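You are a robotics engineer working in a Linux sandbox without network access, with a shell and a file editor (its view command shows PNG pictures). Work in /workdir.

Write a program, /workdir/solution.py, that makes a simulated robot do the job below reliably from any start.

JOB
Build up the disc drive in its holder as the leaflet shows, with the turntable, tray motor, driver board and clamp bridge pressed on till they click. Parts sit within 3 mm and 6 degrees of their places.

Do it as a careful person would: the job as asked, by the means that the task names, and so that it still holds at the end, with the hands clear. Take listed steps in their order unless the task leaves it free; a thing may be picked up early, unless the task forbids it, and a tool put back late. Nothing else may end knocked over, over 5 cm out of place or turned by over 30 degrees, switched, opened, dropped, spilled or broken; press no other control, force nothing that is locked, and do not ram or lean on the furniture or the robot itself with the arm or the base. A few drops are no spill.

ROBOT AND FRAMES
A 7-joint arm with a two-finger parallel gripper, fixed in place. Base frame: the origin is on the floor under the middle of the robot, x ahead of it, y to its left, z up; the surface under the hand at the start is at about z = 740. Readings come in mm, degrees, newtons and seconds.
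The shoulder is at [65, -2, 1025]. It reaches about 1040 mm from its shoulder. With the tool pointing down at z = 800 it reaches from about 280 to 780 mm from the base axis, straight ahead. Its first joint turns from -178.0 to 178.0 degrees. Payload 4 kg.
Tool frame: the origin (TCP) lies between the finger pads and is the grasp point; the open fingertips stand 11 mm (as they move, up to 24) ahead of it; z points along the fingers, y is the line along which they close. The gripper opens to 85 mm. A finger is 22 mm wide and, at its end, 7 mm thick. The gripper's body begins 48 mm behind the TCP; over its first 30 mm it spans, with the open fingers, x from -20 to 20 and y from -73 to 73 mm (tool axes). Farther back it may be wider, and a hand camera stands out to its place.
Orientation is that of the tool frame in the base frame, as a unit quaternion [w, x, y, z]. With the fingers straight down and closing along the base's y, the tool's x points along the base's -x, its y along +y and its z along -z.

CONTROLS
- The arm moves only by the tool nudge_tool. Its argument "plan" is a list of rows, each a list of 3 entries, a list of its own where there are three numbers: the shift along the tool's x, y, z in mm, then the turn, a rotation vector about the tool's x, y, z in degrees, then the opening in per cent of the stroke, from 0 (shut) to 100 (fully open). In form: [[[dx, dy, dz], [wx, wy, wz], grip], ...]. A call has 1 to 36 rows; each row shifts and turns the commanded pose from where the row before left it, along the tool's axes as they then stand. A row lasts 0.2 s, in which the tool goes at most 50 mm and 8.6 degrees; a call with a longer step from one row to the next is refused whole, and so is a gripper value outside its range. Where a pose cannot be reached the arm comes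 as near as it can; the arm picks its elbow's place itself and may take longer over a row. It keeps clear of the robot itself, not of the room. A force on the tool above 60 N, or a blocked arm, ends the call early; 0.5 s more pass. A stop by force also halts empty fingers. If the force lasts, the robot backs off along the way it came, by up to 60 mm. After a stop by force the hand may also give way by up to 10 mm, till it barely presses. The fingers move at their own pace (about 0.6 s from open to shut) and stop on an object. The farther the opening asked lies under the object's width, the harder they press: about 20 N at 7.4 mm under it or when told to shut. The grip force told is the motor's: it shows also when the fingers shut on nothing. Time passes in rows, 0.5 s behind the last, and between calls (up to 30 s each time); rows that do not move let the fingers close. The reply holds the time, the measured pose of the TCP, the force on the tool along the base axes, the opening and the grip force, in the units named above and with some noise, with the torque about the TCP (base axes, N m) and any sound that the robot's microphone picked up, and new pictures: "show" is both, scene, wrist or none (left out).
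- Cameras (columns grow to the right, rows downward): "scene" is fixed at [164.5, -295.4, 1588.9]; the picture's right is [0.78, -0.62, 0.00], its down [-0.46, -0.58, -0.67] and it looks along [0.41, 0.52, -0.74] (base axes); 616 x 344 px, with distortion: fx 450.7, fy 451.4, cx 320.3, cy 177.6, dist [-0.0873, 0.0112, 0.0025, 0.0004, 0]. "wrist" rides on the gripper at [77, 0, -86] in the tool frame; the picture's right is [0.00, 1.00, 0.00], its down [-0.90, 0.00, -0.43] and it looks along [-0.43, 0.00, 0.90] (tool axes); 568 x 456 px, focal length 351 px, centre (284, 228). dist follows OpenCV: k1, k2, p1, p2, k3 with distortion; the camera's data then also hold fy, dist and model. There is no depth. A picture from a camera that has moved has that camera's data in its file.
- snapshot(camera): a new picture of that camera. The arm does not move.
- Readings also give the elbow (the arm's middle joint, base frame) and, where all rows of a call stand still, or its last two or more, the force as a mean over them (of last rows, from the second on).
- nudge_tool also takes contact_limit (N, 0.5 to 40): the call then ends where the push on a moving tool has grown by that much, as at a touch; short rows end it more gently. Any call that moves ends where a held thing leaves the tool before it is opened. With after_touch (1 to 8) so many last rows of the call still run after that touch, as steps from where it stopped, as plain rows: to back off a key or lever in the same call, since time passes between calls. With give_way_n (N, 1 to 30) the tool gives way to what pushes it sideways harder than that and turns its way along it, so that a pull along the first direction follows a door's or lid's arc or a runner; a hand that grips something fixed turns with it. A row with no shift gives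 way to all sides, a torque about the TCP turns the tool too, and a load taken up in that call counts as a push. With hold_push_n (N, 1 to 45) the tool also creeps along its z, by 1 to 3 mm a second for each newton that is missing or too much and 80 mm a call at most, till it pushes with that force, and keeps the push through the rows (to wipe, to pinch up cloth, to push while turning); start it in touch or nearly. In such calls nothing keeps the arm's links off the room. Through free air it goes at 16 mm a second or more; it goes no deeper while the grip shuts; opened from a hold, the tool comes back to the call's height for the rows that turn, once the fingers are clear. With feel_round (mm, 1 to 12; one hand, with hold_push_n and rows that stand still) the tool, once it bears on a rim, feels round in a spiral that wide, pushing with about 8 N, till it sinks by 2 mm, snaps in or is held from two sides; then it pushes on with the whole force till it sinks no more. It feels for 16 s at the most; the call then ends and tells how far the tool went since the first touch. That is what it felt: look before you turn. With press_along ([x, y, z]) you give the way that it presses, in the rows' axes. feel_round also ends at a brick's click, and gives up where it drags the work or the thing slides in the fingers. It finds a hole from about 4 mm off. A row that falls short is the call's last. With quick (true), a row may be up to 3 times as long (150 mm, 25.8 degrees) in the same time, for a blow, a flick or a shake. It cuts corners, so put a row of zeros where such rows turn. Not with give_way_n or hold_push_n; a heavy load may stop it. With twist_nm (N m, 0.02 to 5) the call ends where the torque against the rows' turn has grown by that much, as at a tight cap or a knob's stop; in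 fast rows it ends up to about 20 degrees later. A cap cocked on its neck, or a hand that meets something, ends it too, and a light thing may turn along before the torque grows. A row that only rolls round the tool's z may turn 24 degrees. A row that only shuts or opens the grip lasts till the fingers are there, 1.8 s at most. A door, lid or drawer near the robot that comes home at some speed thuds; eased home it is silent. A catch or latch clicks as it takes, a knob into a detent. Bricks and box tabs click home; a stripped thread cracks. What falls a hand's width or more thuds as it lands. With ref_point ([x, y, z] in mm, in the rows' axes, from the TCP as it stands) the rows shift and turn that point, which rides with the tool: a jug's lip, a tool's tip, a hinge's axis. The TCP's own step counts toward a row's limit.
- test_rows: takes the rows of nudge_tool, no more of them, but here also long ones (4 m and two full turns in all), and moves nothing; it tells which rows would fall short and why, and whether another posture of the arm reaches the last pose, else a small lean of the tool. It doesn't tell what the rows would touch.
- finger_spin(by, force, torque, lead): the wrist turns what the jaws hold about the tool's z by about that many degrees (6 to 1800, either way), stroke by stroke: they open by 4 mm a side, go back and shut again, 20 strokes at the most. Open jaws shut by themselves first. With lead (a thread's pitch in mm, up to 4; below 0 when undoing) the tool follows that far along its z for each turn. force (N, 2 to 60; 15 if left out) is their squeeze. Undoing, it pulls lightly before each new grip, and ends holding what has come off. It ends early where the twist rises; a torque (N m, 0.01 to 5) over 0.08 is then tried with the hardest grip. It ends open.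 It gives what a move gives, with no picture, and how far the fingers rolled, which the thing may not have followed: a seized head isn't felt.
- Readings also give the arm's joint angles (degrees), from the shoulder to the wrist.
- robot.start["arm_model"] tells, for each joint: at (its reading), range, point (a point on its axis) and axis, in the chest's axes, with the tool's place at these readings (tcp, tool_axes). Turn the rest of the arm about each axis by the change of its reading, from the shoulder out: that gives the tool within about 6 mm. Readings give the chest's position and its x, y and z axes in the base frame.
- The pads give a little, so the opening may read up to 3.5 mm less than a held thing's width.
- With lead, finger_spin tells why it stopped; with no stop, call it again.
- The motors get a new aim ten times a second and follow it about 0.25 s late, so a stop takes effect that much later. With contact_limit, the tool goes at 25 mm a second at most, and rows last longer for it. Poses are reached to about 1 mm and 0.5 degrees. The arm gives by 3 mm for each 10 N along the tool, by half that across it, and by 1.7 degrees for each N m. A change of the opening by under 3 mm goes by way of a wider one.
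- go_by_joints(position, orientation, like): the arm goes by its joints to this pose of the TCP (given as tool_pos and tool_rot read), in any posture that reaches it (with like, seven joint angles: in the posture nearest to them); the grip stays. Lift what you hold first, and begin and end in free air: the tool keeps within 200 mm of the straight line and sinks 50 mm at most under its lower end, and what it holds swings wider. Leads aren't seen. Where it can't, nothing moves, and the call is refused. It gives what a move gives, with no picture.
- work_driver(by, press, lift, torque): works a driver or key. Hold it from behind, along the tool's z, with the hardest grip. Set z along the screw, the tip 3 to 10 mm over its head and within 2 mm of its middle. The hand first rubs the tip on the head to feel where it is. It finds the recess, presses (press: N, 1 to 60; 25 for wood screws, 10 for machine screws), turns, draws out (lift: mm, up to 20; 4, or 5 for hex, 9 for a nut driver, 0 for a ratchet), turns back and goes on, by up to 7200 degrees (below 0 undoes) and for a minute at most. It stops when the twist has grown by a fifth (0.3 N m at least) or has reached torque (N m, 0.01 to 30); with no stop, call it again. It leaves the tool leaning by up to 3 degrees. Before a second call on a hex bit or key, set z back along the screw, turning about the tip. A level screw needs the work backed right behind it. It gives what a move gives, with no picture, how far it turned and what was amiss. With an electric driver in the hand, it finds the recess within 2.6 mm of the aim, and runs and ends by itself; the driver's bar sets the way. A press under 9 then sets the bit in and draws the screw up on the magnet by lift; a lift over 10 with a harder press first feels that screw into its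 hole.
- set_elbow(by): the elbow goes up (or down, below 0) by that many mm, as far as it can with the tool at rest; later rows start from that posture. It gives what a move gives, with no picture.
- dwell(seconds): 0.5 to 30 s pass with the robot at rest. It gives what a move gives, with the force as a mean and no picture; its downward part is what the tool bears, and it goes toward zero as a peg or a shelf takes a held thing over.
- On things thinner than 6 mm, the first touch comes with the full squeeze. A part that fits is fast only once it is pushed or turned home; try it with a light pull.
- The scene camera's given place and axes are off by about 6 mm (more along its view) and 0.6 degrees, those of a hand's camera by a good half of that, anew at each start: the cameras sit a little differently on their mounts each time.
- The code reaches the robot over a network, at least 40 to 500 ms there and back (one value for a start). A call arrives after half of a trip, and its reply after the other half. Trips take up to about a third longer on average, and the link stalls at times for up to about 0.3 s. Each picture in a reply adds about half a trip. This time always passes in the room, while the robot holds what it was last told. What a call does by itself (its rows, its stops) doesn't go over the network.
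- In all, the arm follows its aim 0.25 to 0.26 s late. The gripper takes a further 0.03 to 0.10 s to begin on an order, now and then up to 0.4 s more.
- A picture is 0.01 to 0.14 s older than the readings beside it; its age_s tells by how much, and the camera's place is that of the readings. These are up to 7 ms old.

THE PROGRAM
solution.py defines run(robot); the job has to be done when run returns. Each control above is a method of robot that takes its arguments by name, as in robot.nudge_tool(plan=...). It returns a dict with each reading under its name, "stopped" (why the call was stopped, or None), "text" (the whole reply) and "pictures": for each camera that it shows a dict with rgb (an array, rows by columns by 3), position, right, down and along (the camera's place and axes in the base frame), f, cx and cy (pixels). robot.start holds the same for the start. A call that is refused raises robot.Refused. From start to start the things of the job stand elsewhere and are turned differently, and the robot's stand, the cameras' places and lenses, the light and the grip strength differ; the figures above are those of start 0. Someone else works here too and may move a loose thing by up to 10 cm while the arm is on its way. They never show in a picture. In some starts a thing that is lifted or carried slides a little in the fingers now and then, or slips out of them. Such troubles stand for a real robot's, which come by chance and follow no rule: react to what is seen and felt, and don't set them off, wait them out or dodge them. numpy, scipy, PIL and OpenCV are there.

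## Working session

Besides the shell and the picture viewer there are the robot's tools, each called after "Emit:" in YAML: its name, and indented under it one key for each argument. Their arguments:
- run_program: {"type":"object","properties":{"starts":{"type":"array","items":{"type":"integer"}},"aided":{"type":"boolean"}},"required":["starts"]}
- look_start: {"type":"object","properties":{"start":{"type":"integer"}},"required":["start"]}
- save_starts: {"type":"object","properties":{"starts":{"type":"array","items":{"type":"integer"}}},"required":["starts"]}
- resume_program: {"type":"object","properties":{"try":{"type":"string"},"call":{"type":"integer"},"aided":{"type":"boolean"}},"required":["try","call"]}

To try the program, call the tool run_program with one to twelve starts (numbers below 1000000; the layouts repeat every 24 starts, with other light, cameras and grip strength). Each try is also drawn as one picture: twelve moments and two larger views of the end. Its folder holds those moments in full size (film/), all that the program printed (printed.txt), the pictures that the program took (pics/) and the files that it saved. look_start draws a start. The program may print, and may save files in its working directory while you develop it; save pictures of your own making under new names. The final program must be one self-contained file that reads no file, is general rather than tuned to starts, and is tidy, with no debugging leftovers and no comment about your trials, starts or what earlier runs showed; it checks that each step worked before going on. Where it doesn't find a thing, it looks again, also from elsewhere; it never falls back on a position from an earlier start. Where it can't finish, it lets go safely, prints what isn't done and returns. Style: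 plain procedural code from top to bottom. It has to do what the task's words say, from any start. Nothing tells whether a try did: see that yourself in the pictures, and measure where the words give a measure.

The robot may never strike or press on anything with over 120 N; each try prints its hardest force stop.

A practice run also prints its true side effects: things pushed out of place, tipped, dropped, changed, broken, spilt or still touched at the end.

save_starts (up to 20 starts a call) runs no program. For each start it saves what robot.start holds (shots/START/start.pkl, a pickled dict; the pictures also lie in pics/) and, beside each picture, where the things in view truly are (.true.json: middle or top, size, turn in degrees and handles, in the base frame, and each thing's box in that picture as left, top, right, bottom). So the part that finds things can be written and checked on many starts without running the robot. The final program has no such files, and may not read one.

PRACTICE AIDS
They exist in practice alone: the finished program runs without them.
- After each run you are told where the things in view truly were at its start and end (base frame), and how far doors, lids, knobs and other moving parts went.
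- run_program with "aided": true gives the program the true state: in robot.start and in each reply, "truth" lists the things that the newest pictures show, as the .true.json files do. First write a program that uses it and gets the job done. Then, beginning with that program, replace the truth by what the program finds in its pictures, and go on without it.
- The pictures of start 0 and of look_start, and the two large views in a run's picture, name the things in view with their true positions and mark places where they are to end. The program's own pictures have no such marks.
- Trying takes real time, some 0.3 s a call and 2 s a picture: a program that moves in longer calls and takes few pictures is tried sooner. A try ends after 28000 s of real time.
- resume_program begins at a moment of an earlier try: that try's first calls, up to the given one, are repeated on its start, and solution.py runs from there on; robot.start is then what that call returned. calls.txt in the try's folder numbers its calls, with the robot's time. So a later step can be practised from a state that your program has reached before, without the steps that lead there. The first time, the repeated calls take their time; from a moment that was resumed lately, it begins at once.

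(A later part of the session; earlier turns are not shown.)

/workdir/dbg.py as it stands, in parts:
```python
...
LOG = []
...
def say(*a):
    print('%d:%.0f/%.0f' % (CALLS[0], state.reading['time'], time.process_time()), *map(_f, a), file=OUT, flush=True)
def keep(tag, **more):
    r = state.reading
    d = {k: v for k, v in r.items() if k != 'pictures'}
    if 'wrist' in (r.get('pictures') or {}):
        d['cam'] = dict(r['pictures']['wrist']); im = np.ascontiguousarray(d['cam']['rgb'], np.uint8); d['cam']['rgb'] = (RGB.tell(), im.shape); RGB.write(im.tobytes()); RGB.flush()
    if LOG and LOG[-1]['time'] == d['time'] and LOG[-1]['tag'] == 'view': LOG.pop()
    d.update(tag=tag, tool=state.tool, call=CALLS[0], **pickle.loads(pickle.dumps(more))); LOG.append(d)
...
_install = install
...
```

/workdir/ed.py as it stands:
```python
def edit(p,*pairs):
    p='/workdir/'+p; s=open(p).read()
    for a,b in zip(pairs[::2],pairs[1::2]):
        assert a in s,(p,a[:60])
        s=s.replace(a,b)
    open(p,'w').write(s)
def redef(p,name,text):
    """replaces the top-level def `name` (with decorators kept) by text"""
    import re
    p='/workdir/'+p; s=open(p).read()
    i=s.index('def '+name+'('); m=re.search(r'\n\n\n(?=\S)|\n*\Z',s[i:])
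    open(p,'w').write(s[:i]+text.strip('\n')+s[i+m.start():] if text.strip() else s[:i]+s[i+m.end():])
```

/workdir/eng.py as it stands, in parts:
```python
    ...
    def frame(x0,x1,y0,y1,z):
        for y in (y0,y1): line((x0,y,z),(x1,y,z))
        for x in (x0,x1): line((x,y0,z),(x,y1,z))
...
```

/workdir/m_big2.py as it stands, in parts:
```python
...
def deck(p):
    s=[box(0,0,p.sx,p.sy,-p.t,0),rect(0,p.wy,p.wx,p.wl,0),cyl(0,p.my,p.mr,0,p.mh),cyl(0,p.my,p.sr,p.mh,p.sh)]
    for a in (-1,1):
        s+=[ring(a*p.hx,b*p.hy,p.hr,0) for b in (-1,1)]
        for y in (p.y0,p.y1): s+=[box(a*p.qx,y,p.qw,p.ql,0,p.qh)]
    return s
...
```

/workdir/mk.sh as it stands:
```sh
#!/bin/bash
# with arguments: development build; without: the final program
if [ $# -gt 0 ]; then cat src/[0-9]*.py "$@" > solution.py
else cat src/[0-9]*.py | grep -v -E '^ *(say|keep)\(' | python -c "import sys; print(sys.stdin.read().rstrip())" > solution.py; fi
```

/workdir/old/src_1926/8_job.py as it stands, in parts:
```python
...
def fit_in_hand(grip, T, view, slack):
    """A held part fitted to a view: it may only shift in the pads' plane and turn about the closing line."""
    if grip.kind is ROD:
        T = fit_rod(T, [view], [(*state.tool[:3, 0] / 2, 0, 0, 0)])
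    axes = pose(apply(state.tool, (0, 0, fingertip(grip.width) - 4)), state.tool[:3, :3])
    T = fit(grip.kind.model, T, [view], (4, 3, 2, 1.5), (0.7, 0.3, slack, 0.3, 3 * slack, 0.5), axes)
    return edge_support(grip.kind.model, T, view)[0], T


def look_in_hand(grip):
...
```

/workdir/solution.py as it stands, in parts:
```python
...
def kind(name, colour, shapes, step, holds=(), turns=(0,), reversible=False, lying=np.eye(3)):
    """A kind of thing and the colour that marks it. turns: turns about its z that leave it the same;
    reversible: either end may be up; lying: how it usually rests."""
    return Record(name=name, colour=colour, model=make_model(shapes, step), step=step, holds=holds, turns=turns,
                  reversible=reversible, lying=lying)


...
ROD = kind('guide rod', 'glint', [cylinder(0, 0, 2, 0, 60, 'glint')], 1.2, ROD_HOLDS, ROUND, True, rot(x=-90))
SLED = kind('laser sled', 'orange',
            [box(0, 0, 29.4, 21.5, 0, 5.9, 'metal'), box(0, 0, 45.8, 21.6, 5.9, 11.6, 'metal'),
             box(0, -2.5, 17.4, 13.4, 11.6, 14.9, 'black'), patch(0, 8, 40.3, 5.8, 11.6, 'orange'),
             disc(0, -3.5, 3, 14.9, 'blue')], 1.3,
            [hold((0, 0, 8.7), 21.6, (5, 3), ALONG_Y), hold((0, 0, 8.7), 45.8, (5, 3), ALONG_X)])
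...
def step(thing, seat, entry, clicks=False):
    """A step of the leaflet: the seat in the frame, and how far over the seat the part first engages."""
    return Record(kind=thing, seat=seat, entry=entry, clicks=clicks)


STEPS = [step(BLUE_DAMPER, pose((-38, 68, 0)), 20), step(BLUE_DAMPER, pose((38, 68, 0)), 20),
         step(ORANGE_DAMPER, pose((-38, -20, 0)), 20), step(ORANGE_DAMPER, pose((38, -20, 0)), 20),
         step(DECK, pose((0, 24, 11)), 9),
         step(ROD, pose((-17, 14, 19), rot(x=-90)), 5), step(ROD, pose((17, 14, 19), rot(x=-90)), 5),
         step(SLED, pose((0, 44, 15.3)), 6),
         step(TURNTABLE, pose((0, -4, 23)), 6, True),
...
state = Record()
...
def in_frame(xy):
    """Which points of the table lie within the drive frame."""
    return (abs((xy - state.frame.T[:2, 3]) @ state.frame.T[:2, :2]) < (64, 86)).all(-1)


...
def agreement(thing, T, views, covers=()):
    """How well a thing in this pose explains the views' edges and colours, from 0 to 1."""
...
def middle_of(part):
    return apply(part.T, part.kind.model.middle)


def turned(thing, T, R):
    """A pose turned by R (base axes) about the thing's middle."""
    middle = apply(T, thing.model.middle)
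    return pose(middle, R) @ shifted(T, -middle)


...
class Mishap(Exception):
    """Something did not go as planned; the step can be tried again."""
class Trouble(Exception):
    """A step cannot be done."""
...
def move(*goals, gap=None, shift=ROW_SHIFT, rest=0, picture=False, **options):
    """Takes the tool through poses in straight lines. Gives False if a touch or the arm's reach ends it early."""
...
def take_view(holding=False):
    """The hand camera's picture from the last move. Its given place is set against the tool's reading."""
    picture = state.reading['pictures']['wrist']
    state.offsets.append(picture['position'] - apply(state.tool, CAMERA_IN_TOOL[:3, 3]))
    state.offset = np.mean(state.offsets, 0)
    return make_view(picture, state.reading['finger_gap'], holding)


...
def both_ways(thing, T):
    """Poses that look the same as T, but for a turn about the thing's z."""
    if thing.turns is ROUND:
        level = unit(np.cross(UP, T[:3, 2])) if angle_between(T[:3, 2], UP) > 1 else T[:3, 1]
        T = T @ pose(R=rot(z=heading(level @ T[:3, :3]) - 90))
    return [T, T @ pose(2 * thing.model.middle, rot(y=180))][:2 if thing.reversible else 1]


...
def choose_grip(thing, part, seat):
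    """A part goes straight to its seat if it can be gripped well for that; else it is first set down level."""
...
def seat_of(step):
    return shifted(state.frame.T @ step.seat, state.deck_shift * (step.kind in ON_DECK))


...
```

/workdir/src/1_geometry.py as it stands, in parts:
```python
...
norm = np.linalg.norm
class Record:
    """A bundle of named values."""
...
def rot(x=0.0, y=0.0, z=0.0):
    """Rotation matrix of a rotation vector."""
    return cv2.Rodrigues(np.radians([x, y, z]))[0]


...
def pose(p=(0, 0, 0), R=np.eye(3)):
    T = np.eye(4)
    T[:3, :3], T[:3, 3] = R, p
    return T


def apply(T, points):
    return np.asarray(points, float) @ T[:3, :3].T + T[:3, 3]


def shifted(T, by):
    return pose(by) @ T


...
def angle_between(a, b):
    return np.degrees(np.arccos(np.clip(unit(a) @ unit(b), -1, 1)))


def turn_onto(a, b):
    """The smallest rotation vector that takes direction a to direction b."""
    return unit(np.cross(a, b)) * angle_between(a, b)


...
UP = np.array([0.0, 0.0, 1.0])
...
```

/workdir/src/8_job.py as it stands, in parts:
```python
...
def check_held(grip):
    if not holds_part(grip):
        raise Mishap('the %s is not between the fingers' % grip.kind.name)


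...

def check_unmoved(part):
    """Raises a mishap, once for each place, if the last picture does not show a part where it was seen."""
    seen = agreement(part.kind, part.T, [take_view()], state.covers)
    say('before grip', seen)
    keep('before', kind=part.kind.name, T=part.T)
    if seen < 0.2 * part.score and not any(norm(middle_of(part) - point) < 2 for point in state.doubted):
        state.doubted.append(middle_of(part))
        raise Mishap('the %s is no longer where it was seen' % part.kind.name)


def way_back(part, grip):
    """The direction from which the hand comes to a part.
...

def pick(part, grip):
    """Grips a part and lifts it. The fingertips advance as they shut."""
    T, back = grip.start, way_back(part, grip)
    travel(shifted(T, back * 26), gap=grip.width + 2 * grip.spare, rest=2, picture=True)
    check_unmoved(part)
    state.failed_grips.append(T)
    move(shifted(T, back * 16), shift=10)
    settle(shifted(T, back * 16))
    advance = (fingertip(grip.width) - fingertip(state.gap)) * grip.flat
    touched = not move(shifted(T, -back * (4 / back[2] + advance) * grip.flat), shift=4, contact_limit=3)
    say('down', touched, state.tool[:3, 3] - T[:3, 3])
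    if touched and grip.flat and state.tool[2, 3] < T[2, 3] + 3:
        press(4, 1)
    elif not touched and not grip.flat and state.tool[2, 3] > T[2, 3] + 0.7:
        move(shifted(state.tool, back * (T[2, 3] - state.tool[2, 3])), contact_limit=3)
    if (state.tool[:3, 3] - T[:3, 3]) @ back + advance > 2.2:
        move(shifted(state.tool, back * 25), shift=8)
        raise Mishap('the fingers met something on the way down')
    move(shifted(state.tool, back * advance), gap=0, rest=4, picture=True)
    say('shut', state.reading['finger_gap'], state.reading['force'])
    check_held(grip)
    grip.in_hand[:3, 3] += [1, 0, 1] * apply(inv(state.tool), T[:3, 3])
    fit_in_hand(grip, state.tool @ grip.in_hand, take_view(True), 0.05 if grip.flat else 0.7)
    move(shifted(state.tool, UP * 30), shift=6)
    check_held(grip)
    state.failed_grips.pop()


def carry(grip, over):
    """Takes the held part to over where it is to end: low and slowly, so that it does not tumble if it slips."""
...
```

```bash
cd /workdir && cp -r src old/src_037 && cat > e1.py <<'E'
from ed import *
redef('src/8_job.py','check_unmoved','''
def check_unmoved(part):
    """Raises a mishap, once for each place, if the last picture does not show a part on the table where it was seen."""
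    seen = agreement(part.kind, part.T, [take_view()], state.covers)
    say('before grip', seen)
    keep('before', kind=part.kind.name, T=part.T)
    doubted = any(norm(middle_of(part) - point) < 2 for point in state.doubted)
    if seen < 0.2 * part.score and not doubted and not in_frame(middle_of(part)[:2]):
        state.doubted.append(middle_of(part))
        raise Mishap('the %s is no longer where it was seen' % part.kind.name)
''')
edit('src/8_job.py','''def pick(part, grip):''','''def free_rod_end(grip):
    """A rod that lies askew with one end in a block binds there and would lift the deck. This swings it straight."""
    seats = [T for step in STEPS if step.kind is ROD for T in both_ways(ROD, seat_of(step))]
    for T, seat in product(both_ways(ROD, state.tool @ grip.in_hand), seats):
        end, along = apply(T, UP * 3), T[:3, 2]
        if norm(end - apply(seat, UP * 3)) < 6 and angle_between(along, seat[:3, 2]) < 25:
            turns = [turn_onto(along, way * [1, 1, 0] + 0.13 * UP) for way in (along, seat[:3, 2])]
            say('NOTE swing', *turns, state.reading['moment'])
            move(*(pose(end, rot(*turn)) @ shifted(state.tool, -end) for turn in turns), shift=2, rest=1)
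            say('swung', state.reading['force'], state.reading['moment'])
            return


def pick(part, grip):''',
'''    move(shifted(state.tool, UP * 30), shift=6)
    check_held(grip)
    state.failed_grips.pop()''','''    if grip.kind is ROD:
        free_rod_end(grip)
    if in_frame(middle_of(part)[:2]):
        move(shifted(state.tool, UP * 8), shift=1.5, give_way_n=1)
    move(shifted(state.tool, UP * 30), shift=6)
    check_held(grip)
    state.failed_grips.pop()''')
E
python e1.py; grep -n -A8 'def turn_onto' src/1_geometry.py
cat > x8.py <<'E'


# experiment: rods slip out over their seat, again and again
_build_in, _view_frame, _locate2, _install2 = build_in, view_frame, locate, install
X = Record(drop=False, saved=None, again=None, n=0)
def _tr(name): return [(np.array(t['centre']) - state.frame.T[:3, 3], t.get('tilt'), t.get('turn')) for t in state.reading.get('truth') or [] if t['name'] == name]
def _drop(step, grip):
    X.n += 1; rng = np.random.default_rng(int(state.frame.T[1, 3] * 1000) + 100 * X.n)
    end = grip.end
    grip.end = shifted(turned(ROD, end, rot(*rng.normal(size=3) * [0, 3, 3])), rng.normal(size=3) * [2, 2.5, 0])
    carry(grip, rng.uniform(19, 45)); grip.end = end
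    move(gap=12, rest=4, picture=True)
    say('NOTE dropped', *_tr('guide rod'))
    raise Mishap('test drop')
def build_in(step, grip):
    if X.drop: X.drop = False; _drop(step, grip)
    return _build_in(step, grip)
def view_frame():
    if X.saved: v, X.saved = X.saved, None; return v
    v = _view_frame()
    for e in LOG[-len(v):]: e['tag'] = 'frame'; e['placed'] = len(state.placed); e['mishaps'] = state.mishaps
    return v
def locate(thing, hint):
    if X.again:
        step, X.again = X.again, None
        part = Record(kind=ROD, T=seat_of(step), score=0, views=[]); grip = choose_grip(ROD, part, part.T); pick(part, grip); _drop(step, grip)
    return _locate2(thing, hint)
_lif = look_in_frame
def look_in_frame(thing):
    p = _lif(thing); say('NOTE change', *((p.score, middle_of(p) - state.frame.T[:3, 3]) if p else ()))
    return p
def install(step):
    if step.kind is SLED: raise Trouble('end of test')
    if step.kind is not ROD: return _install2(step)
    X.drop = True; _install2(step)
    for k in range(3):
        say('RESULT', state.mishaps, *_tr('guide rod'), *_tr('motor deck'))
        X.saved, X.again = state.frame_views, step; _install(step)
    say('RESULT', state.mishaps, *_tr('guide rod'), *_tr('motor deck'))
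_print = print
def print(*a, **k):
    if k or not a[0].startswith('Trying'): _print(*a, **k)
E
sh mk.sh dbg.py x8.py && python -m py_compile solution.py
```

```text
68:def turn_onto(a, b):
69-    """The smallest rotation vector that takes direction a to direction b."""
70-    return unit(np.cross(a, b)) * angle_between(a, b)
71-
72-
73-def is_near(A, B, distance, angle):
74-    """Whether two poses lie within a distance and an angle of each other."""
75-    return norm(A[:3, 3] - B[:3, 3]) < distance and np.sum(A[:3, :3] * B[:3, :3]) > 1 + 2 * np.cos(np.radians(angle))
76-
```

Emit:
run_program:
  starts: [20,2,3,4,5,7]
  aided: true

```text
start 20: the program ran to its end; ended at 1079 s after 433 calls; force stops 0; side effects: none; picture: runs/040_start20/film.png
truly, at the start (base frame, mm): orange damper middle [412.0, 350.0, 745.0], turned -63.0 degrees; orange damper middle [430.0, 67.0, 745.0], turned 138.0 degrees; blue damper middle [460.0, 286.0, 745.0], turned 6.0 degrees; blue damper middle [726.0, 190.0, 747.0], turned 89.0 degrees; motor deck middle [540.0, 588.0, 767.0], turned 66.0 degrees; guide rod middle [518.0, 95.0, 750.0], turned 11.0 degrees; guide rod middle [745.0, 123.0, 742.0], turned -55.0 degrees; laser sled middle [351.0, 105.0, 748.0], turned -22.0 degrees; large gear middle [652.0, 129.0, 754.0], turned -117.0 degrees; double gear middle [554.0, 5.0, 749.0], turned -16.0 degrees; disc clamper middle [398.0, 293.0, 749.0], turned 172.0 degrees; turntable middle [624.0, 3.0, 746.0], turned 39.0 degrees; tray motor middle [667.0, 56.0, 757.0], turned -16.0 degrees; driver board middle [680.0, 88.0, 762.0], turned -90.0 degrees; clamp bridge middle [677.0, 543.0, 762.0], turned -97.0 degrees; drive frame middle [570.0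, 350.0, 770.0], turned -90.0 degrees
truly, at the end (base frame, mm): motor deck middle [595.0, 350.0, 768.0], turned -90.0 degrees; guide rod middle [615.0, 368.0, 767.0], turned 1.0 degrees; guide rod middle [605.0, 333.0, 768.0], turned -85.0 degrees; laser sled middle [351.0, 105.0, 748.0], turned -22.0 degrees; large gear middle [652.0, 129.0, 754.0], turned -117.0 degrees; double gear middle [554.0, 5.0, 749.0], turned -16.0 degrees; disc clamper middle [398.0, 293.0, 749.0], turned 172.0 degrees; turntable middle [624.0, 3.0, 746.0], turned 39.0 degrees; tray motor middle [667.0, 56.0, 757.0], turned -16.0 degrees; driver board middle [680.0, 88.0, 762.0], turned -90.0 degrees; clamp bridge middle [677.0, 543.0, 762.0], turned -97.0 degrees; drive frame middle [570.0, 351.0, 770.0], turned -90.0 degrees; parts board middle [595.0, 145.0, 751.0], turned -90.0 degrees; parts board middle [613.0, 551.0, 749.0], turned -97.0 degrees; disc drive leaflet middle [876.0, 372.0, 873.0], turned -89.0 degrees; white plug middle [516.0, -42.0, 746.0], turned 90.0 degrees
Stopped, because end of test. Not built in: laser sled, turntable, large gear, tray motor, double gear, driver board, clamp bridge, disc clamper.

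start 2: the program ran to its end; ended at 1175 s after 431 calls; force stops 0; side effects: none; picture: runs/040_start2/film.png
truly, at the start (base frame, mm): orange damper middle [653.0, -40.0, 753.0], turned -48.0 degrees; orange damper middle [711.0, -192.0, 745.0], turned -39.0 degrees; blue damper middle [421.0, 61.0, 745.0], turned -159.0 degrees; blue damper middle [593.0, 6.0, 753.0], turned -164.0 degrees; motor deck middle [481.0, 402.0, 761.0], turned 118.0 degrees; guide rod middle [541.0, -174.0, 747.0], turned -12.0 degrees; guide rod middle [564.0, -78.0, 750.0], turned 99.0 degrees; laser sled middle [741.0, 157.0, 748.0], turned 108.0 degrees; large gear middle [434.0, 133.0, 746.0], turned 4.0 degrees; double gear middle [418.0, -101.0, 749.0], turned 97.0 degrees; disc clamper middle [438.0, -22.0, 749.0], turned -59.0 degrees; turntable middle [528.0, 52.0, 746.0], turned -95.0 degrees; tray motor middle [627.0, 25.0, 757.0], turned -176.0 degrees; driver board middle [708.0, -116.0, 762.0], turned -88.0 degrees; clamp bridge middle [609.0, 397.0, 762.0], turned -64.0 degrees; red plug middle [475.0, -256.0, 746.0], turned 90.0 degrees
truly, at the end (base frame, mm): motor deck middle [594.0, 149.0, 768.0], turned -90.0 degrees; guide rod middle [615.0, 167.0, 769.0], turned -96.0 degrees; guide rod middle [616.0, 170.0, 765.0], turned 108.0 degrees; laser sled middle [741.0, 157.0, 748.0], turned 108.0 degrees; large gear middle [434.0, 133.0, 746.0], turned 4.0 degrees; double gear middle [418.0, -101.0, 749.0], turned 97.0 degrees; disc clamper middle [438.0, -22.0, 749.0], turned -59.0 degrees; turntable middle [528.0, 52.0, 746.0], turned -95.0 degrees; tray motor middle [627.0, 25.0, 757.0], turned -176.0 degrees; driver board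 middle [708.0, -116.0, 762.0], turned -88.0 degrees; clamp bridge middle [609.0, 397.0, 762.0], turned -64.0 degrees; drive frame middle [570.0, 150.0, 770.0], turned -90.0 degrees; parts board middle [621.0, -62.0, 751.0], turned -88.0 degrees; parts board middle [550.0, 369.0, 749.0], turned -64.0 degrees; disc drive leaflet middle [887.0, 164.0, 873.0], turned -91.0 degrees; white plug middle [516.0, -242.0, 746.0], turned 90.0 degrees
Stopped, because no guide rod was found. Not built in: guide rod, laser sled, turntable, large gear, tray motor, double gear, driver board, clamp bridge, disc clamper.

start 3: the program ran to its end; ended at 902 s after 410 calls; force stops 0; side effects: none; picture: runs/040_start3/film.png
truly, at the start (base frame, mm): orange damper middle [426.0, 177.0, 745.0], turned -114.0 degrees; orange damper middle [451.0, -105.0, 745.0], turned 96.0 degrees; blue damper middle [789.0, -30.0, 745.0], turned 104.0 degrees; blue damper middle [644.0, 52.0, 753.0], turned -61.0 degrees; motor deck middle [385.0, 425.0, 759.0], turned -173.0 degrees; guide rod middle [737.0, 171.0, 742.0], turned -112.0 degrees; guide rod middle [440.0, 43.0, 742.0], turned 135.0 degrees; laser sled middle [619.0, -125.0, 752.0], turned 178.0 degrees; large gear middle [372.0, -11.0, 746.0], turned 32.0 degrees; double gear middle [395.0, 272.0, 749.0], turned -176.0 degrees; disc clamper middle [743.0, 225.0, 749.0], turned -135.0 degrees; turntable middle [689.0, -99.0, 746.0], turned 148.0 degrees; tray motor middle [748.0, 110.0, 750.0], turned -64.0 degrees; driver board middle [680.0, -12.0, 762.0], turned -90.0 degrees; clamp bridge middle [583.0, 466.0, 762.0], turned -88.0 degrees; parts board middle [518.0, 464.0, 749.0], turned -88.0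 degrees
truly, at the end (base frame, mm): motor deck middle [594.0, 249.0, 768.0], turned -90.0 degrees; guide rod middle [618.0, 252.0, 763.0], turned 84.0 degrees; guide rod middle [615.0, 259.0, 763.0], turned 90.0 degrees; laser sled middle [619.0, -125.0, 752.0], turned 178.0 degrees; large gear middle [372.0, -11.0, 746.0], turned 32.0 degrees; double gear middle [395.0, 272.0, 749.0], turned -176.0 degrees; disc clamper middle [743.0, 225.0, 749.0], turned -135.0 degrees; turntable middle [689.0, -99.0, 746.0], turned 148.0 degrees; tray motor middle [748.0, 110.0, 750.0], turned -64.0 degrees; driver board middle [680.0, -12.0, 762.0], turned -90.0 degrees; clamp bridge middle [583.0, 466.0, 762.0], turned -88.0 degrees; drive frame middle [570.0, 250.0, 770.0], turned -90.0 degrees; parts board middle [595.0, 45.0, 751.0], turned -90.0 degrees; parts board middle [518.0, 464.0, 749.0], turned -88.0 degrees; white plug middle [516.0, -142.0, 746.0], turned 90.0 degrees; disc drive leaflet middle [886.0, 262.0, 873.0], turned -90.0 degrees
Stopped, because the guide rod could not be put in. Not built in: guide rod, guide rod, laser sled, turntable, large gear, tray motor, double gear, driver board, clamp bridge, disc clamper.

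start 4: the program ran to its end; ended at 1106 s after 431 calls; force stops 0; side effects: none; picture: runs/040_start4/film.png
truly, at the start (base frame, mm): orange damper middle [584.0, 391.0, 748.0], turned 37.0 degrees; orange damper middle [360.0, 97.0, 745.0], turned -50.0 degrees; blue damper middle [431.0, 69.0, 745.0], turned 78.0 degrees; blue damper middle [450.0, 242.0, 745.0], turned 133.0 degrees; motor deck middle [530.0, 528.0, 755.0], turned -62.0 degrees; guide rod middle [783.0, 426.0, 747.0], turned -166.0 degrees; guide rod middle [490.0, 306.0, 742.0], turned 56.0 degrees; laser sled middle [805.0, -13.0, 748.0], turned 50.0 degrees; large gear middle [776.0, 347.0, 746.0], turned 153.0 degrees; double gear middle [731.0, 120.0, 757.0], turned -128.0 degrees; disc clamper middle [421.0, 190.0, 749.0], turned -108.0 degrees; turntable middle [651.0, -61.0, 752.0], turned 64.0 degrees; tray motor middle [652.0, 85.0, 757.0], turned 51.0 degrees; driver board middle [730.0, 38.0, 762.0], turned -90.0 degrees; clamp bridge middle [745.0, 514.0, 762.0], turned -91.0 degrees; drive frame middle [620.0, 300.0, 770.0], turned -90.0 degrees
truly, at the end (base frame, mm): motor deck middle [645.0, 301.0, 768.0], turned -90.0 degrees; guide rod middle [783.0, 426.0, 747.0], turned -166.0 degrees; guide rod middle [661.0, 316.0, 772.0], turned 27.0 degrees; laser sled middle [805.0, -13.0, 748.0], turned 50.0 degrees; large gear middle [776.0, 347.0, 746.0], turned 153.0 degrees; double gear middle [731.0, 120.0, 757.0], turned -128.0 degrees; disc clamper middle [421.0, 190.0, 749.0], turned -108.0 degrees; turntable middle [651.0, -61.0, 752.0], turned 64.0 degrees; tray motor middle [652.0, 85.0, 757.0], turned 51.0 degrees; driver board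 middle [730.0, 38.0, 762.0], turned -90.0 degrees; clamp bridge middle [745.0, 514.0, 762.0], turned -91.0 degrees; drive frame middle [620.0, 300.0, 770.0], turned -90.0 degrees; parts board middle [645.0, 95.0, 751.0], turned -90.0 degrees; parts board middle [680.0, 515.0, 749.0], turned -91.0 degrees; white plug middle [566.0, -92.0, 746.0], turned 90.0 degrees; disc drive leaflet middle [934.0, 302.0, 873.0], turned -90.0 degrees
Stopped, because the guide rod could not be put in. Not built in: guide rod, guide rod, laser sled, turntable, large gear, tray motor, double gear, driver board, clamp bridge, disc clamper.

start 5: the program ran to its end; ended at 2232 s after 928 calls; force stops 0; side effects: none; picture: runs/040_start5/film.png
truly, at the start (base frame, mm): orange damper middle [610.0, 52.0, 753.0], turned -98.0 degrees; orange damper middle [700.0, 246.0, 745.0], turned -90.0 degrees; blue damper middle [781.0, -95.0, 745.0], turned -11.0 degrees; blue damper middle [689.0, -80.0, 745.0], turned -23.0 degrees; motor deck middle [523.0, 430.0, 764.0], turned 166.0 degrees; guide rod middle [584.0, -118.0, 742.0], turned 137.0 degrees; guide rod middle [339.0, 98.0, 742.0], turned 40.0 degrees; laser sled middle [371.0, -59.0, 748.0], turned 119.0 degrees; large gear middle [336.0, 139.0, 746.0], turned -32.0 degrees; double gear middle [409.0, 122.0, 749.0], turned 164.0 degrees; disc clamper middle [655.0, 66.0, 757.0], turned -25.0 degrees; turntable middle [785.0, 7.0, 746.0], turned 152.0 degrees; tray motor middle [502.0, 157.0, 754.0], turned 63.0 degrees; driver board middle [686.0, 2.0, 762.0], turned -89.0 degrees; clamp bridge middle [630.0, 500.0, 762.0], turned -78.0 degrees; orange plug middle [598.0, -140.0, 746.0], turned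 90.0 degrees
truly, at the end (base frame, mm): motor deck middle [593.0, 250.0, 768.0], turned -90.0 degrees; guide rod middle [613.0, 268.0, 771.0], turned 90.0 degrees; guide rod middle [613.0, 267.0, 767.0], turned 90.0 degrees; laser sled middle [371.0, -59.0, 748.0], turned 119.0 degrees; large gear middle [336.0, 139.0, 746.0], turned -32.0 degrees; double gear middle [409.0, 122.0, 749.0], turned 164.0 degrees; disc clamper middle [655.0, 66.0, 757.0], turned -25.0 degrees; turntable middle [785.0, 7.0, 746.0], turned 152.0 degrees; tray motor middle [502.0, 157.0, 754.0], turned 63.0 degrees; driver board middle [686.0, 2.0, 762.0], turned -89.0 degrees; clamp bridge middle [630.0, 500.0, 762.0], turned -78.0 degrees; drive frame middle [570.0, 250.0, 770.0], turned -90.0 degrees; parts board middle [600.0, 57.0, 751.0], turned -89.0 degrees; parts board middle [566.0, 486.0, 749.0], turned -78.0 degrees; disc drive leaflet middle [850.0, 266.0, 873.0], turned -88.0 degrees; white plug middle [516.0, -142.0, 746.0], turned 90.0 degrees
Stopped, because no guide rod was found. Not built in: guide rod, laser sled, turntable, large gear, tray motor, double gear, driver board, clamp bridge, disc clamper.

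start 7: the program ran to its end; ended at 1184 s after 515 calls; force stops 0; side effects: none; picture: runs/040_start7/film.png
truly, at the start (base frame, mm): orange damper middle [441.0, -11.0, 745.0], turned -41.0 degrees; orange damper middle [618.0, -177.0, 745.0], turned 11.0 degrees; blue damper middle [655.0, -249.0, 745.0], turned -10.0 degrees; blue damper middle [789.0, -78.0, 745.0], turned 16.0 degrees; motor deck middle [533.0, 395.0, 764.0], turned 113.0 degrees; guide rod middle [752.0, 23.0, 742.0], turned -31.0 degrees; guide rod middle [544.0, -67.0, 750.0], turned 178.0 degrees; laser sled middle [415.0, 48.0, 748.0], turned 79.0 degrees; large gear middle [521.0, -154.0, 753.0], turned 29.0 degrees; double gear middle [368.0, 210.0, 749.0], turned 60.0 degrees; disc clamper middle [749.0, 157.0, 749.0], turned -68.0 degrees; turntable middle [522.0, 44.0, 752.0], turned -179.0 degrees; tray motor middle [697.0, 139.0, 750.0], turned -160.0 degrees; driver board middle [680.0, -112.0, 762.0], turned -90.0 degrees; clamp bridge middle [693.0, 347.0, 762.0], turned -91.0 degrees; parts board middle [595.0, -55.0, 751.0], turned -90.0 degrees
truly, at the end (base frame, mm): motor deck middle [593.0, 149.0, 768.0], turned -90.0 degrees; guide rod middle [613.0, 166.0, 767.0], turned -90.0 degrees; guide rod middle [613.0, 165.0, 770.0], turned 90.0 degrees; laser sled middle [415.0, 48.0, 748.0], turned 79.0 degrees; large gear middle [521.0, -154.0, 753.0], turned 29.0 degrees; double gear middle [368.0, 210.0, 749.0], turned 60.0 degrees; disc clamper middle [749.0, 157.0, 749.0], turned -68.0 degrees; turntable middle [522.0, 44.0, 752.0], turned -179.0 degrees; tray motor middle [697.0, 139.0, 750.0], turned -160.0 degrees; driver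 board middle [680.0, -112.0, 762.0], turned -90.0 degrees; clamp bridge middle [693.0, 347.0, 762.0], turned -91.0 degrees; drive frame middle [570.0, 150.0, 770.0], turned -90.0 degrees; parts board middle [595.0, -55.0, 751.0], turned -90.0 degrees; parts board middle [628.0, 348.0, 749.0], turned -91.0 degrees; white plug middle [516.0, -242.0, 746.0], turned 90.0 degrees; orange plug middle [598.0, -240.0, 746.0], turned 90.0 degrees
Stopped, because no guide rod was found. Not built in: guide rod, laser sled, turntable, large gear, tray motor, double gear, driver board, clamp bridge, disc clamper.
```

```bash
cd /workdir && for s in 20 2 3; do echo "=== $s"; sed -n '/checkpoint 5/,$p' runs/040_start$s/say.txt | grep -v -E 'before grip|in hand|checkpoint|deck \[|>>' | sed -E 's/array//g; s/ +/ /g; s/, None//g; s/:[0-9]+\/[0-9]+//; s/(\.[0-9])[0-9]/\1/g' | cut -c1-150; done
```

```text
=== 20
187 truth [-0.3 -0.1 -0.1 ] tilt 0 seen 90.0
187 guide rod 0.8 [517.7 94.8 749.9 ] tilt 0.0 cost 0.2 True 4 6 0 (-79.5 [ 0. 0. -0.]) (0.0 [ 0. -0.0 0. ])
193 down True [-0.1 -1.8 -0.4]
195 shut 0.2 [-0.2, -0.8, 8.1]
195 MISHAP the guide rod is not between the fingers
202 truth [-0.6 -0.3 -0.1 ] tilt 113 seen 90.0
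202 guide rod 0.8 [526.4 96.6 749.9 ] tilt 0.0 cost 0.2 True 4 6 0 (100.0 [ 0. 0. -0.]) (0.0 [ 0. -0.0 0. ])
208 down True [-1.4 1.1 -0.4]
210 shut 4.2 [-0.9, 0.4, 4.9]
213 NOTE dropped ([48.8 18.9 22. ] 135 None) ([ 174.8 -227.0 -6. ] 0 None)
213 MISHAP test drop
216 seated True
216 RESULT 2 ([48.8 18.9 22. ] 135 None) ([ 174.8 -227.0 -6. ] 0 None) ([24.8 0.9 20. ] 0 None)
222 down False [ 0.1 -1.4 -4.6]
223 shut 3.6 [-1.1, -0.6, -0.2]
223 NOTE swing [-0.1 -7.4 0. ] [-0.1 -7.4 0.8] [0.0, -0.0, 0.0]
224 swung [0.3, 0.6, 0.5] [-0.0, -0.0, 0.0]
228 NOTE dropped ([47.8 17.9 22. ] 90 None) ([ 174.8 -227.0 -6. ] 0 None)
228 MISHAP test drop
231 seated True
231 RESULT 1 ([47.8 17.9 22. ] 90 None) ([ 174.8 -227.0 -6. ] 0 None) ([24.8 -0.0 20. ] 0 None)
237 down False [ 0.9 -1.1 -3.7]
238 shut 3.6 [0.6, -0.7, -0.7]
238 NOTE swing [-0.1 -7.7 0. ] [-0.1 -7.7 0.8] [-0.0, 0.0, 0.0]
239 swung [0.1, 0.4, 2.1] [0.0, 0.0, 0.0]
241 MISHAP the guide rod is not between the fingers
244 seated True
244 RESULT 1 ([44.8 16.9 19. ] 90 None) ([ 174.8 -227.0 -6. ] 0 None) ([24.8 -0.0 20. ] 0 None)
250 down False [ 0.1 -0.7 -4.3]
251 shut 3.4 [0.0, 0.6, 0.0]
251 NOTE swing [-0. -7.7 0. ] [-0. -7.7 0.0] [0.0, 0.0, -0.0]
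252 swung [-0.7, 0.3, 0.0] [0.0, 0.0, 0.0]
256 NOTE dropped ([46.8 15.9 22. ] 79 None) ([ 174.8 -227.0 -6. ] 0 None)
256 MISHAP test drop
259 seated True
259 RESULT 1 ([46.8 15.9 22. ] 79 None) ([ 174.8 -227.0 -6. ] 0 None) ([23.8 -0.0 20. ] 0 None)
265 truth [ 0.8 -0.4 -0.1 ] tilt 0 seen 90.0
265 guide rod 0.5 [745.8 122.5 741.9 ] tilt 0.0 cost 0.9 True 4 6 0 (35.0 [ 4.5 -6.5 0. ]) (0.0 [ 0.0 -8.0 0. ])
270 down True [-0.7 0.1 -0.4]
272 shut 3.7 [-1.4, 0.4, 4.4]
275 NOTE dropped ([46.8 15.9 22. ] 79 None) ([ 39.8 -16.0 22. ] 5 None)
275 MISHAP test drop
278 seated False
284 NOTE change 0.2 [ 69.2 -18.9 14.9]
314 truth [29.3 -2.9 -7.0] tilt 5 seen 90.0
314 guide rod 0.2 [639.3 331.1 762.9] tilt 0.0 cost 7.1 True 4 6 0 (-11.5 [ -6.9 -34.3 0. ]) (0.0 [ 0.0 -35.0 0. ])
317 down True [ 2.1 -0.8 -0.5]
319 shut 4.1 [-0.7, 0.5, 4.2]
327 lowered [-0.1 -0.8 -2.5] [0.5, 0.0, 0.5]
330 seated False
330 MISHAP the guide rod is not seen in its seat
333 seated False
340 NOTE change 0.4 [ 13.7 -17.0 23.7]
340 truth [-0.1 0.0 -0.2] tilt 18 seen 90.0
340 guide rod 0.4 [583.9 333.0 771.7] tilt 0.0 cost 0.2 True 4 6 0 (4.5 [-0. 0. 0.]) (0.0 [ 0. -0.0 0. ])
343 down True [-0.3 0.4 0.4]
345 shut 3.9 [0.0, 0.5, 3.1]
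353 lowered [-0.4 0.3 -0.1] [-2.7, 0.3, 0.5]
356 seated True
356 RESULT 2 ([44.8 17.9 19. ] 90 None) ([ 44.8 -16.0 19. ] 0 None) ([24.8 0.9 20. ] 0 None)
359 down False [ 0.9 1.2 -4.7]
360 shut 4.0 [0.4, 0.5, -0.1]
360 NOTE swing [-0.1 -7.3 0. ] [-0.1 -7.3 1.0] [-0.0, 0.0, -0.0]
361 swung [0.0, -0.3, 1.0] [0.0, 0.0, -0.0]
365 NOTE dropped ([43.8 17.9 19. ] 90 None) ([ 44.8 -16.0 19. ] 23 None)
365 MISHAP test drop
368 seated True
368 RESULT 1 ([43.8 17.9 19. ] 90 None) ([ 44.8 -16.0 19. ] 23 None) ([24.8 0.9 20. ] 0 None)
374 down False [-0.3 -0.4 -4.5]
375 shut 3.6 [-0.4, 1.0, 0.7]
375 NOTE swing [-0.0 -7.3 0. ] [-0.0 -7.3 0.3] [0.0, 0.0, 0.0]
376 swung [0.0, 0.2, -0.5] [0.0, 0.0, 0.0]
380 NOTE dropped ([44.8 16.9 19. ] 90 None) ([ 47.8 -17.0 21. ] 23 None)
380 MISHAP test drop
383 seated True
383 RESULT 1 ([44.8 16.9 19. ] 90 None) ([ 47.8 -17.0 21. ] 23 None) ([24.8 -0.0 20. ] 0 None)
389 down False [-1.1 -0.9 -4.5]
390 shut 4.0 [0.5, -0.4, -0.2]
390 NOTE swing [-0.1 -7.6 0. ] [-0.1 -7.6 0.9] [0.0, -0.0, 0.0]
391 swung [-0.1, -0.2, 0.3] [-0.0, 0.0, 0.0]
395 NOTE dropped ([44.8 16.9 19. ] 90 None) ([ 45.8 -21.0 24. ] 23 None)
395 MISHAP test drop
398 seated False
410 NOTE change 0.4 [ 54.1 -21.5 14.9]
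410 truth [ 8.3 -0.4 -9.0] tilt 23 seen 90.0
410 guide rod 0.4 [624.3 328.5 762.9] tilt 0.0 cost 1.3 True 4 6 0 (-1.0 [ 0.1 8. -0. ]) (0.0 [-0.0 7.9 0. ])
416 down True [-0.5 1.4 -0.8]
418 shut 3.6 [-0.2, -0.4, 2.5]
426 lowered [-0.3 0.0 -2.6 ] [0.3, 0.4, -0.1]
429 seated True
429 RESULT 1 ([44.8 17.9 19. ] 90 None) ([ 34.8 -17.0 20. ] 25 None) ([24.8 -0.0 20. ] 0 None)
429 TROUBLE end of test
=== 2
136 truth [-0.4 0.4 -0.0] tilt 0 seen 90.0
136 guide rod 0.5 [563.5 -77.6 749.9] tilt 0.0 cost 0.0 True 4 6 0 (9.6 [ 0. -0. 0.]) (-0.0 [ 0. 0.0 -0. ])
142 down True [ 0.4 -0.4 -0.7]
144 shut 3.8 [-0.3, 0.4, 4.5]
147 NOTE dropped ([ -28.6 -324.6 -1. ] 74 None) ([48.3 18.4 22. ] 5 None)
147 MISHAP test drop
150 seated True
150 RESULT 1 ([ -28.6 -324.6 -1. ] 74 None) ([48.3 18.4 22. ] 5 None) ([25.3 0.4 20. ] 0 None)
156 down False [ 0.6 -0.7 -4.1]
157 shut 3.6 [-0.3, -0.5, 0.3]
157 NOTE swing [ 0.0 -7.5 0. ] [ 0.0 -7.5 -0.0] [0.0, -0.0, -0.0]
158 swung [0.2, 0.1, 0.0] [0.0, -0.0, 0.0]
162 NOTE dropped ([ -28.6 -324.6 -1. ] 74 None) ([52.3 21.4 21. ] 11 None)
162 MISHAP test drop
165 seated False
171 NOTE change 0.5 [52.9 21.1 21.8]
171 truth [ 0.6 -0.2 0.8] tilt 11 seen 103.5
171 guide rod 0.5 [622.6 171.7 769.8] tilt 13.5 cost 0.2 True 4 6 0 (-2.5 [ -0.5 -13.4 0. ]) (-0.0 [ 0. 0.0 -0. ])
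177 down False [ 1.4 -0.1 -3.4]
178 shut 3.8 [0.1, -0.1, 0.7]
186 lowered [ 0.4 -0.7 1.6] [-0.2, 1.1, 0.6]
187 pushed 6 [ 0.6 -0.5 1.2] [-0.1, -1.0, 5.7]
190 seated True
190 RESULT 1 ([ -28.6 -324.6 -1. ] 74 None) ([45.3 17.4 19. ] 0 None) ([24.3 0.4 20. ] 0 None)
194 down False [ 0.8 -0.3 -4.3]
195 shut 3.5 [0.3, 0.3, 0.1]
195 NOTE swing [ 0.0 -7.6 0. ] [ 0.0 -7.6 -0.5] [-0.0, 0.0, 0.0]
196 swung [0.5, 0.5, 0.2] [-0.0, 0.0, 0.0]
200 NOTE dropped ([ -28.6 -324.6 -1. ] 74 None) ([44.3 16.4 19. ] 0 None)
200 MISHAP test drop
203 seated True
203 RESULT 1 ([ -28.6 -324.6 -1. ] 74 None) ([44.3 16.4 19. ] 0 None) ([24.3 -0.6 20. ] 0 None)
209 down False [ 0.2 0.0 -4.4]
210 shut 3.8 [0.7, -0.4, 0.1]
210 NOTE swing [ 0.0 -7.3 0. ] [ 0.0 -7.3 -0.3] [0.0, 0.0, 0.0]
211 swung [0.3, -0.4, 0.4] [-0.0, 0.0, 0.0]
215 NOTE dropped ([ -28.6 -324.6 -1. ] 74 None) ([45.3 20.4 22. ] 10 None)
215 MISHAP test drop
218 seated False
224 NOTE change 0.3 [77.2 17. 12.6]
226 NOTE by joints [22.0, -6.1, 55.1, 130.1, 9.6, 38.9, -10.0]
253 truth [-0.2 -0.1 0.6] tilt 74 seen 99.5
253 guide rod 0.5 [ 540.7 -174.1 747.6] tilt 9.5 cost 0.3 True 4 6 0 (59.0 [ 8.1 -4.8 0. ]) (-0.0 [ 0. 0.0 -0. ])
259 down True [ 1.6 -0.3 0.0]
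261 shut 3.7 [-0.3, -1.3, 1.8]
268 lowered [-0.3 0.1 4.9] [-0.2, -0.4, -0.7]
269 pushed 6 [0.1 0.2 4.6] [-1.8, -0.3, 6.9]
270 pushed 8 [-3.2 -2.0 2.9] [1.2, 2.7, 7.9]
278 lowered [-0.3 0.4 6.4] [0.4, -0.2, -0.4]
279 pushed 6 [-0.2 -0.3 3.0] [-1.7, -0.4, 4.3]
280 pushed 8 [-7.7 -3.7 3.7] [-0.7, -0.2, 10.6]
285 lowered [0.0 0.1 6.6] [-0.8, 0.2, 0.9]
286 pushed 6 [ 0.4 -0.1 3.2] [-1.1, 0.3, 4.9]
287 pushed 8 [-2.0 2.4 2.3] [-3.6, -7.2, 9.4]
289 MISHAP the guide rod would not go in
292 aside [ 0.2 -0.7 1.1]
299 truth [-0.6 0.3 -0.1 ] tilt 45 seen 90.0
299 guide rod 0.6 [370.3 227.3 741.9 ] tilt 0.0 cost 0.0 True 4 6 0 (36.5 [-0. 0. 0.]) (-0.0 [ 0. 0.0 -0. ])
304 down True [ 0.0 -0.1 -0.5]
306 shut 4.2 [-0.5, 0.6, 2.4]
313 lowered [-0.6 0.1 3.6] [-0.4, 0.9, 1.0]
314 pushed 6 [-0.4 -0.1 3.4] [-1.5, 0.2, 6.1]
315 pushed 8 [-0.1 -0.2 1.4] [-0.4, 0.6, 7.7]
319 seated True
319 RESULT 2 ([45.3 16.4 21. ] 45 None) ([46.3 19.4 17. ] 67 None) ([24.3 -1.6 20. ] 0 None)
427 TROUBLE no guide rod was found
=== 3
134 truth [ 0.6 0.5 -0.0] tilt 0 seen 90.0
134 guide rod 0.8 [440.6 43.5 741.9] tilt 0.0 cost 0.1 True 4 6 0 (45.5 [ 0. -0. 0.]) (0.0 [ 0. -0.0 0. ])
141 down True [ 0.4 -0.9 -0.4]
143 shut 3.7 [-0.7, 1.5, 3.0]
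146 NOTE dropped ([166.7 -79.5 -6. ] 0 None) ([40.7 3.4 15. ] 135 None)
146 MISHAP test drop
149 seated False
155 truth [ 0.4 0.7 -0.1 ] tilt 0 seen 90.0
155 guide rod 0.8 [737.4 171.7 741.9 ] tilt 0.0 cost 0.1 True 4 6 0 (-22.0 [-0. -0. 0.]) (0.0 [ 0. -0.0 0. ])
161 down True [-0.1 0.4 -0.6]
163 shut 3.8 [-1.4, -0.9, 4.6]
170 lowered [ 0.8 0.5 -0. ] [-0.4, -0.4, 0.8]
173 seated True
173 RESULT 1 ([43.7 17.4 19. ] 23 None) ([41.7 3.4 15. ] 135 None) ([23.7 0.4 20. ] 0 None)
179 down True [ 0.1 -0.8 -0.8]
181 shut 4.1 [0.0, 1.0, 1.4]
181 NOTE swing [-0.0 -7.4 0. ] [-0.0 -7.4 0.5] [0.0, -0.0, -0.0]
182 swung [-0.2, 0.5, 0.8] [0.0, -0.0, 0.0]
186 NOTE dropped ([45.7 16.4 22. ] 23 None) ([41.7 6.4 15. ] 23 None)
186 MISHAP test drop
189 seated False
195 NOTE change 0.6 [ 50.7 -10.8 14.9]
195 truth [ 9.0 -17.2 -0.0] tilt 23 seen 90.0
195 guide rod 0.6 [621.0 239.7 762.9] tilt 0.0 cost 0.0 True 4 6 0 (-1.5 [-0. 0. 0.]) (0.0 [ 0. -0.0 0. ])
201 down True [-1.0 -0.6 -0.6]
203 shut 0.0 [0.0, -1.0, 3.4]
203 MISHAP the guide rod is not between the fingers
207 seated False
219 NOTE change 0.6 [ 45.7 -46.9 12.6]
219 truth [ 4.0 -53.4 -2.3] tilt 23 seen 90.5
219 guide rod 0.6 [616.0 203.5 760.6] tilt 0.5 cost 1.4 True 4 6 0 (0.5 [-0.0 7.4 0. ]) (0.0 [-0. 7.9 0. ])
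225 down True [-0.3 -0.3 0.8]
227 shut 0.0 [-0.5, 1.7, 3.7]
227 MISHAP the guide rod is not between the fingers
231 seated False
243 NOTE change 0.7 [41.6 7.4 14.9]
243 truth [-0.0 -0.0 -0.0] tilt 23 seen 90.0
243 guide rod 0.7 [611.9 257.9 762.9] tilt 0.0 cost 0.0 True 4 6 0 (3.0 [-0. 0. 0.]) (0.0 [ 0. -0.0 0. ])
249 down True [-0.6 0.0 9.7]
250 MISHAP the fingers met something on the way down
253 seated False
259 NOTE change 0.6 [41.6 7.2 14.9]
259 truth [-0.0 -0.1 -0.0] tilt 23 seen 90.0
259 guide rod 0.6 [611.9 257.8 762.9] tilt 0.0 cost 2.8 True 4 6 0 (3.0 [ 1.3 -24.9 0. ]) (0.0 [ 0.0 -25.0 0. ])
265 down True [-4.0 0.0 8.7]
266 MISHAP the fingers met something on the way down
269 seated False
281 NOTE change 0.6 [41.6 7.2 14.9]
281 truth [-0.0 -0.2 -0.0] tilt 23 seen 90.0
281 guide rod 0.6 [611.9 257.7 762.9] tilt 0.0 cost 4.1 True 4 6 0 (3.0 [-0. 0. 0.]) (0.0 [ 0. -0.0 0. ])
287 down True [-0.6 0.6 -0.5]
289 shut 8.7 [-0.1, 2.5, 3.4]
289 MISHAP the guide rod is not between the fingers
294 seated False
300 NOTE change 0.5 [-1.5 47.5 1.9]
300 truth [-43.2 38.0 -13.0] tilt 23 seen 90.0
300 guide rod 0.5 [568.7 298.0 749.9] tilt 0.0 cost 378.8 False 60 1.6 0 (91.0 [-0. 0. 0.]) (-33.7 [-0. 0. 0.])
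307 down True [0.9 4.8 7.8]
308 MISHAP the fingers met something on the way down
316 NOTE change 0.5 [40.0 8.8 14.9]
316 truth [-1.6 -0.6 -0.0] tilt 23 seen 90.0
316 guide rod 0.5 [610.3 259.3 762.9] tilt 0.0 cost 3.3 True 4 6 0 (180.0 [ 0. -25. 0.]) (-179.9 [ 0.0 -25.0 0. ])
322 down True [ 0.3 -1.1 -0.3]
324 shut 7.3 [0.3, 2.8, 4.6]
324 MISHAP the guide rod is not between the fingers
329 seated False
335 NOTE change 0.7 [ 51.4 -11.2 14.9 ]
335 truth [ 5.7 -16.6 -3.1 ] tilt 28 seen 90.0
335 guide rod 0.7 [621.7 239.3 762.9 ] tilt 0.0 cost 2.8 True 4 6 0 (-1.0 [ -0.4 -25. 0. ]) (0.0 [ 0.0 -25.0 0. ])
341 down True [ 1.4 -0.3 -0.2]
343 shut 0.0 [-1.0, 0.7, 3.9]
343 MISHAP the guide rod is not between the fingers
347 seated False
353 NOTE change 0.6 [ 47.0 -10.5 14.9]
353 truth [ 0.3 -17. -3.0] tilt 23 seen 90.0
353 guide rod 0.6 [617.3 240. 762.9] tilt 0.0 cost 2.8 True 4 6 0 (-1.5 [-0. -0. 0.]) (0.0 [ 0. -0.0 0. ])
358 down True [-0.2 -0.3 1.0]
360 shut 0.0 [-0.9, -1.1, 3.4]
360 MISHAP the guide rod is not between the fingers
364 seated False
376 NOTE change 0.6 [51.8 47.5 1.9]
376 truth [ 7.1 38.0 -13.0] tilt 68 seen 90.0
376 guide rod 0.6 [622.1 298.0 749.9] tilt 0.0 cost 445.1 False 60 3 0 (90.4 [30. 0.2 -0. ]) (-33.7 [-0. 0. 0.])
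382 down True [-1.0 -0.8 11.8]
383 MISHAP the fingers met something on the way down
386 seated False
396 NOTE change 0.6 [ 46.4 -46.7 13.1]
396 truth [ -1.2 -49.1 -1.8] tilt 113 seen 91.0
396 guide rod 0.6 [616.7 203.8 761.1] tilt 1.0 cost 3.3 True 4 6 0 (-0.0 [ -0. -26. 0.]) (0.0 [ 0.0 -25.0 0. ])
401 down True [-0.7 0.7 0.7]
403 shut 0.0 [-0.7, 1.6, 3.3]
403 MISHAP the guide rod is not between the fingers
406 TROUBLE the guide rod could not be put in
```

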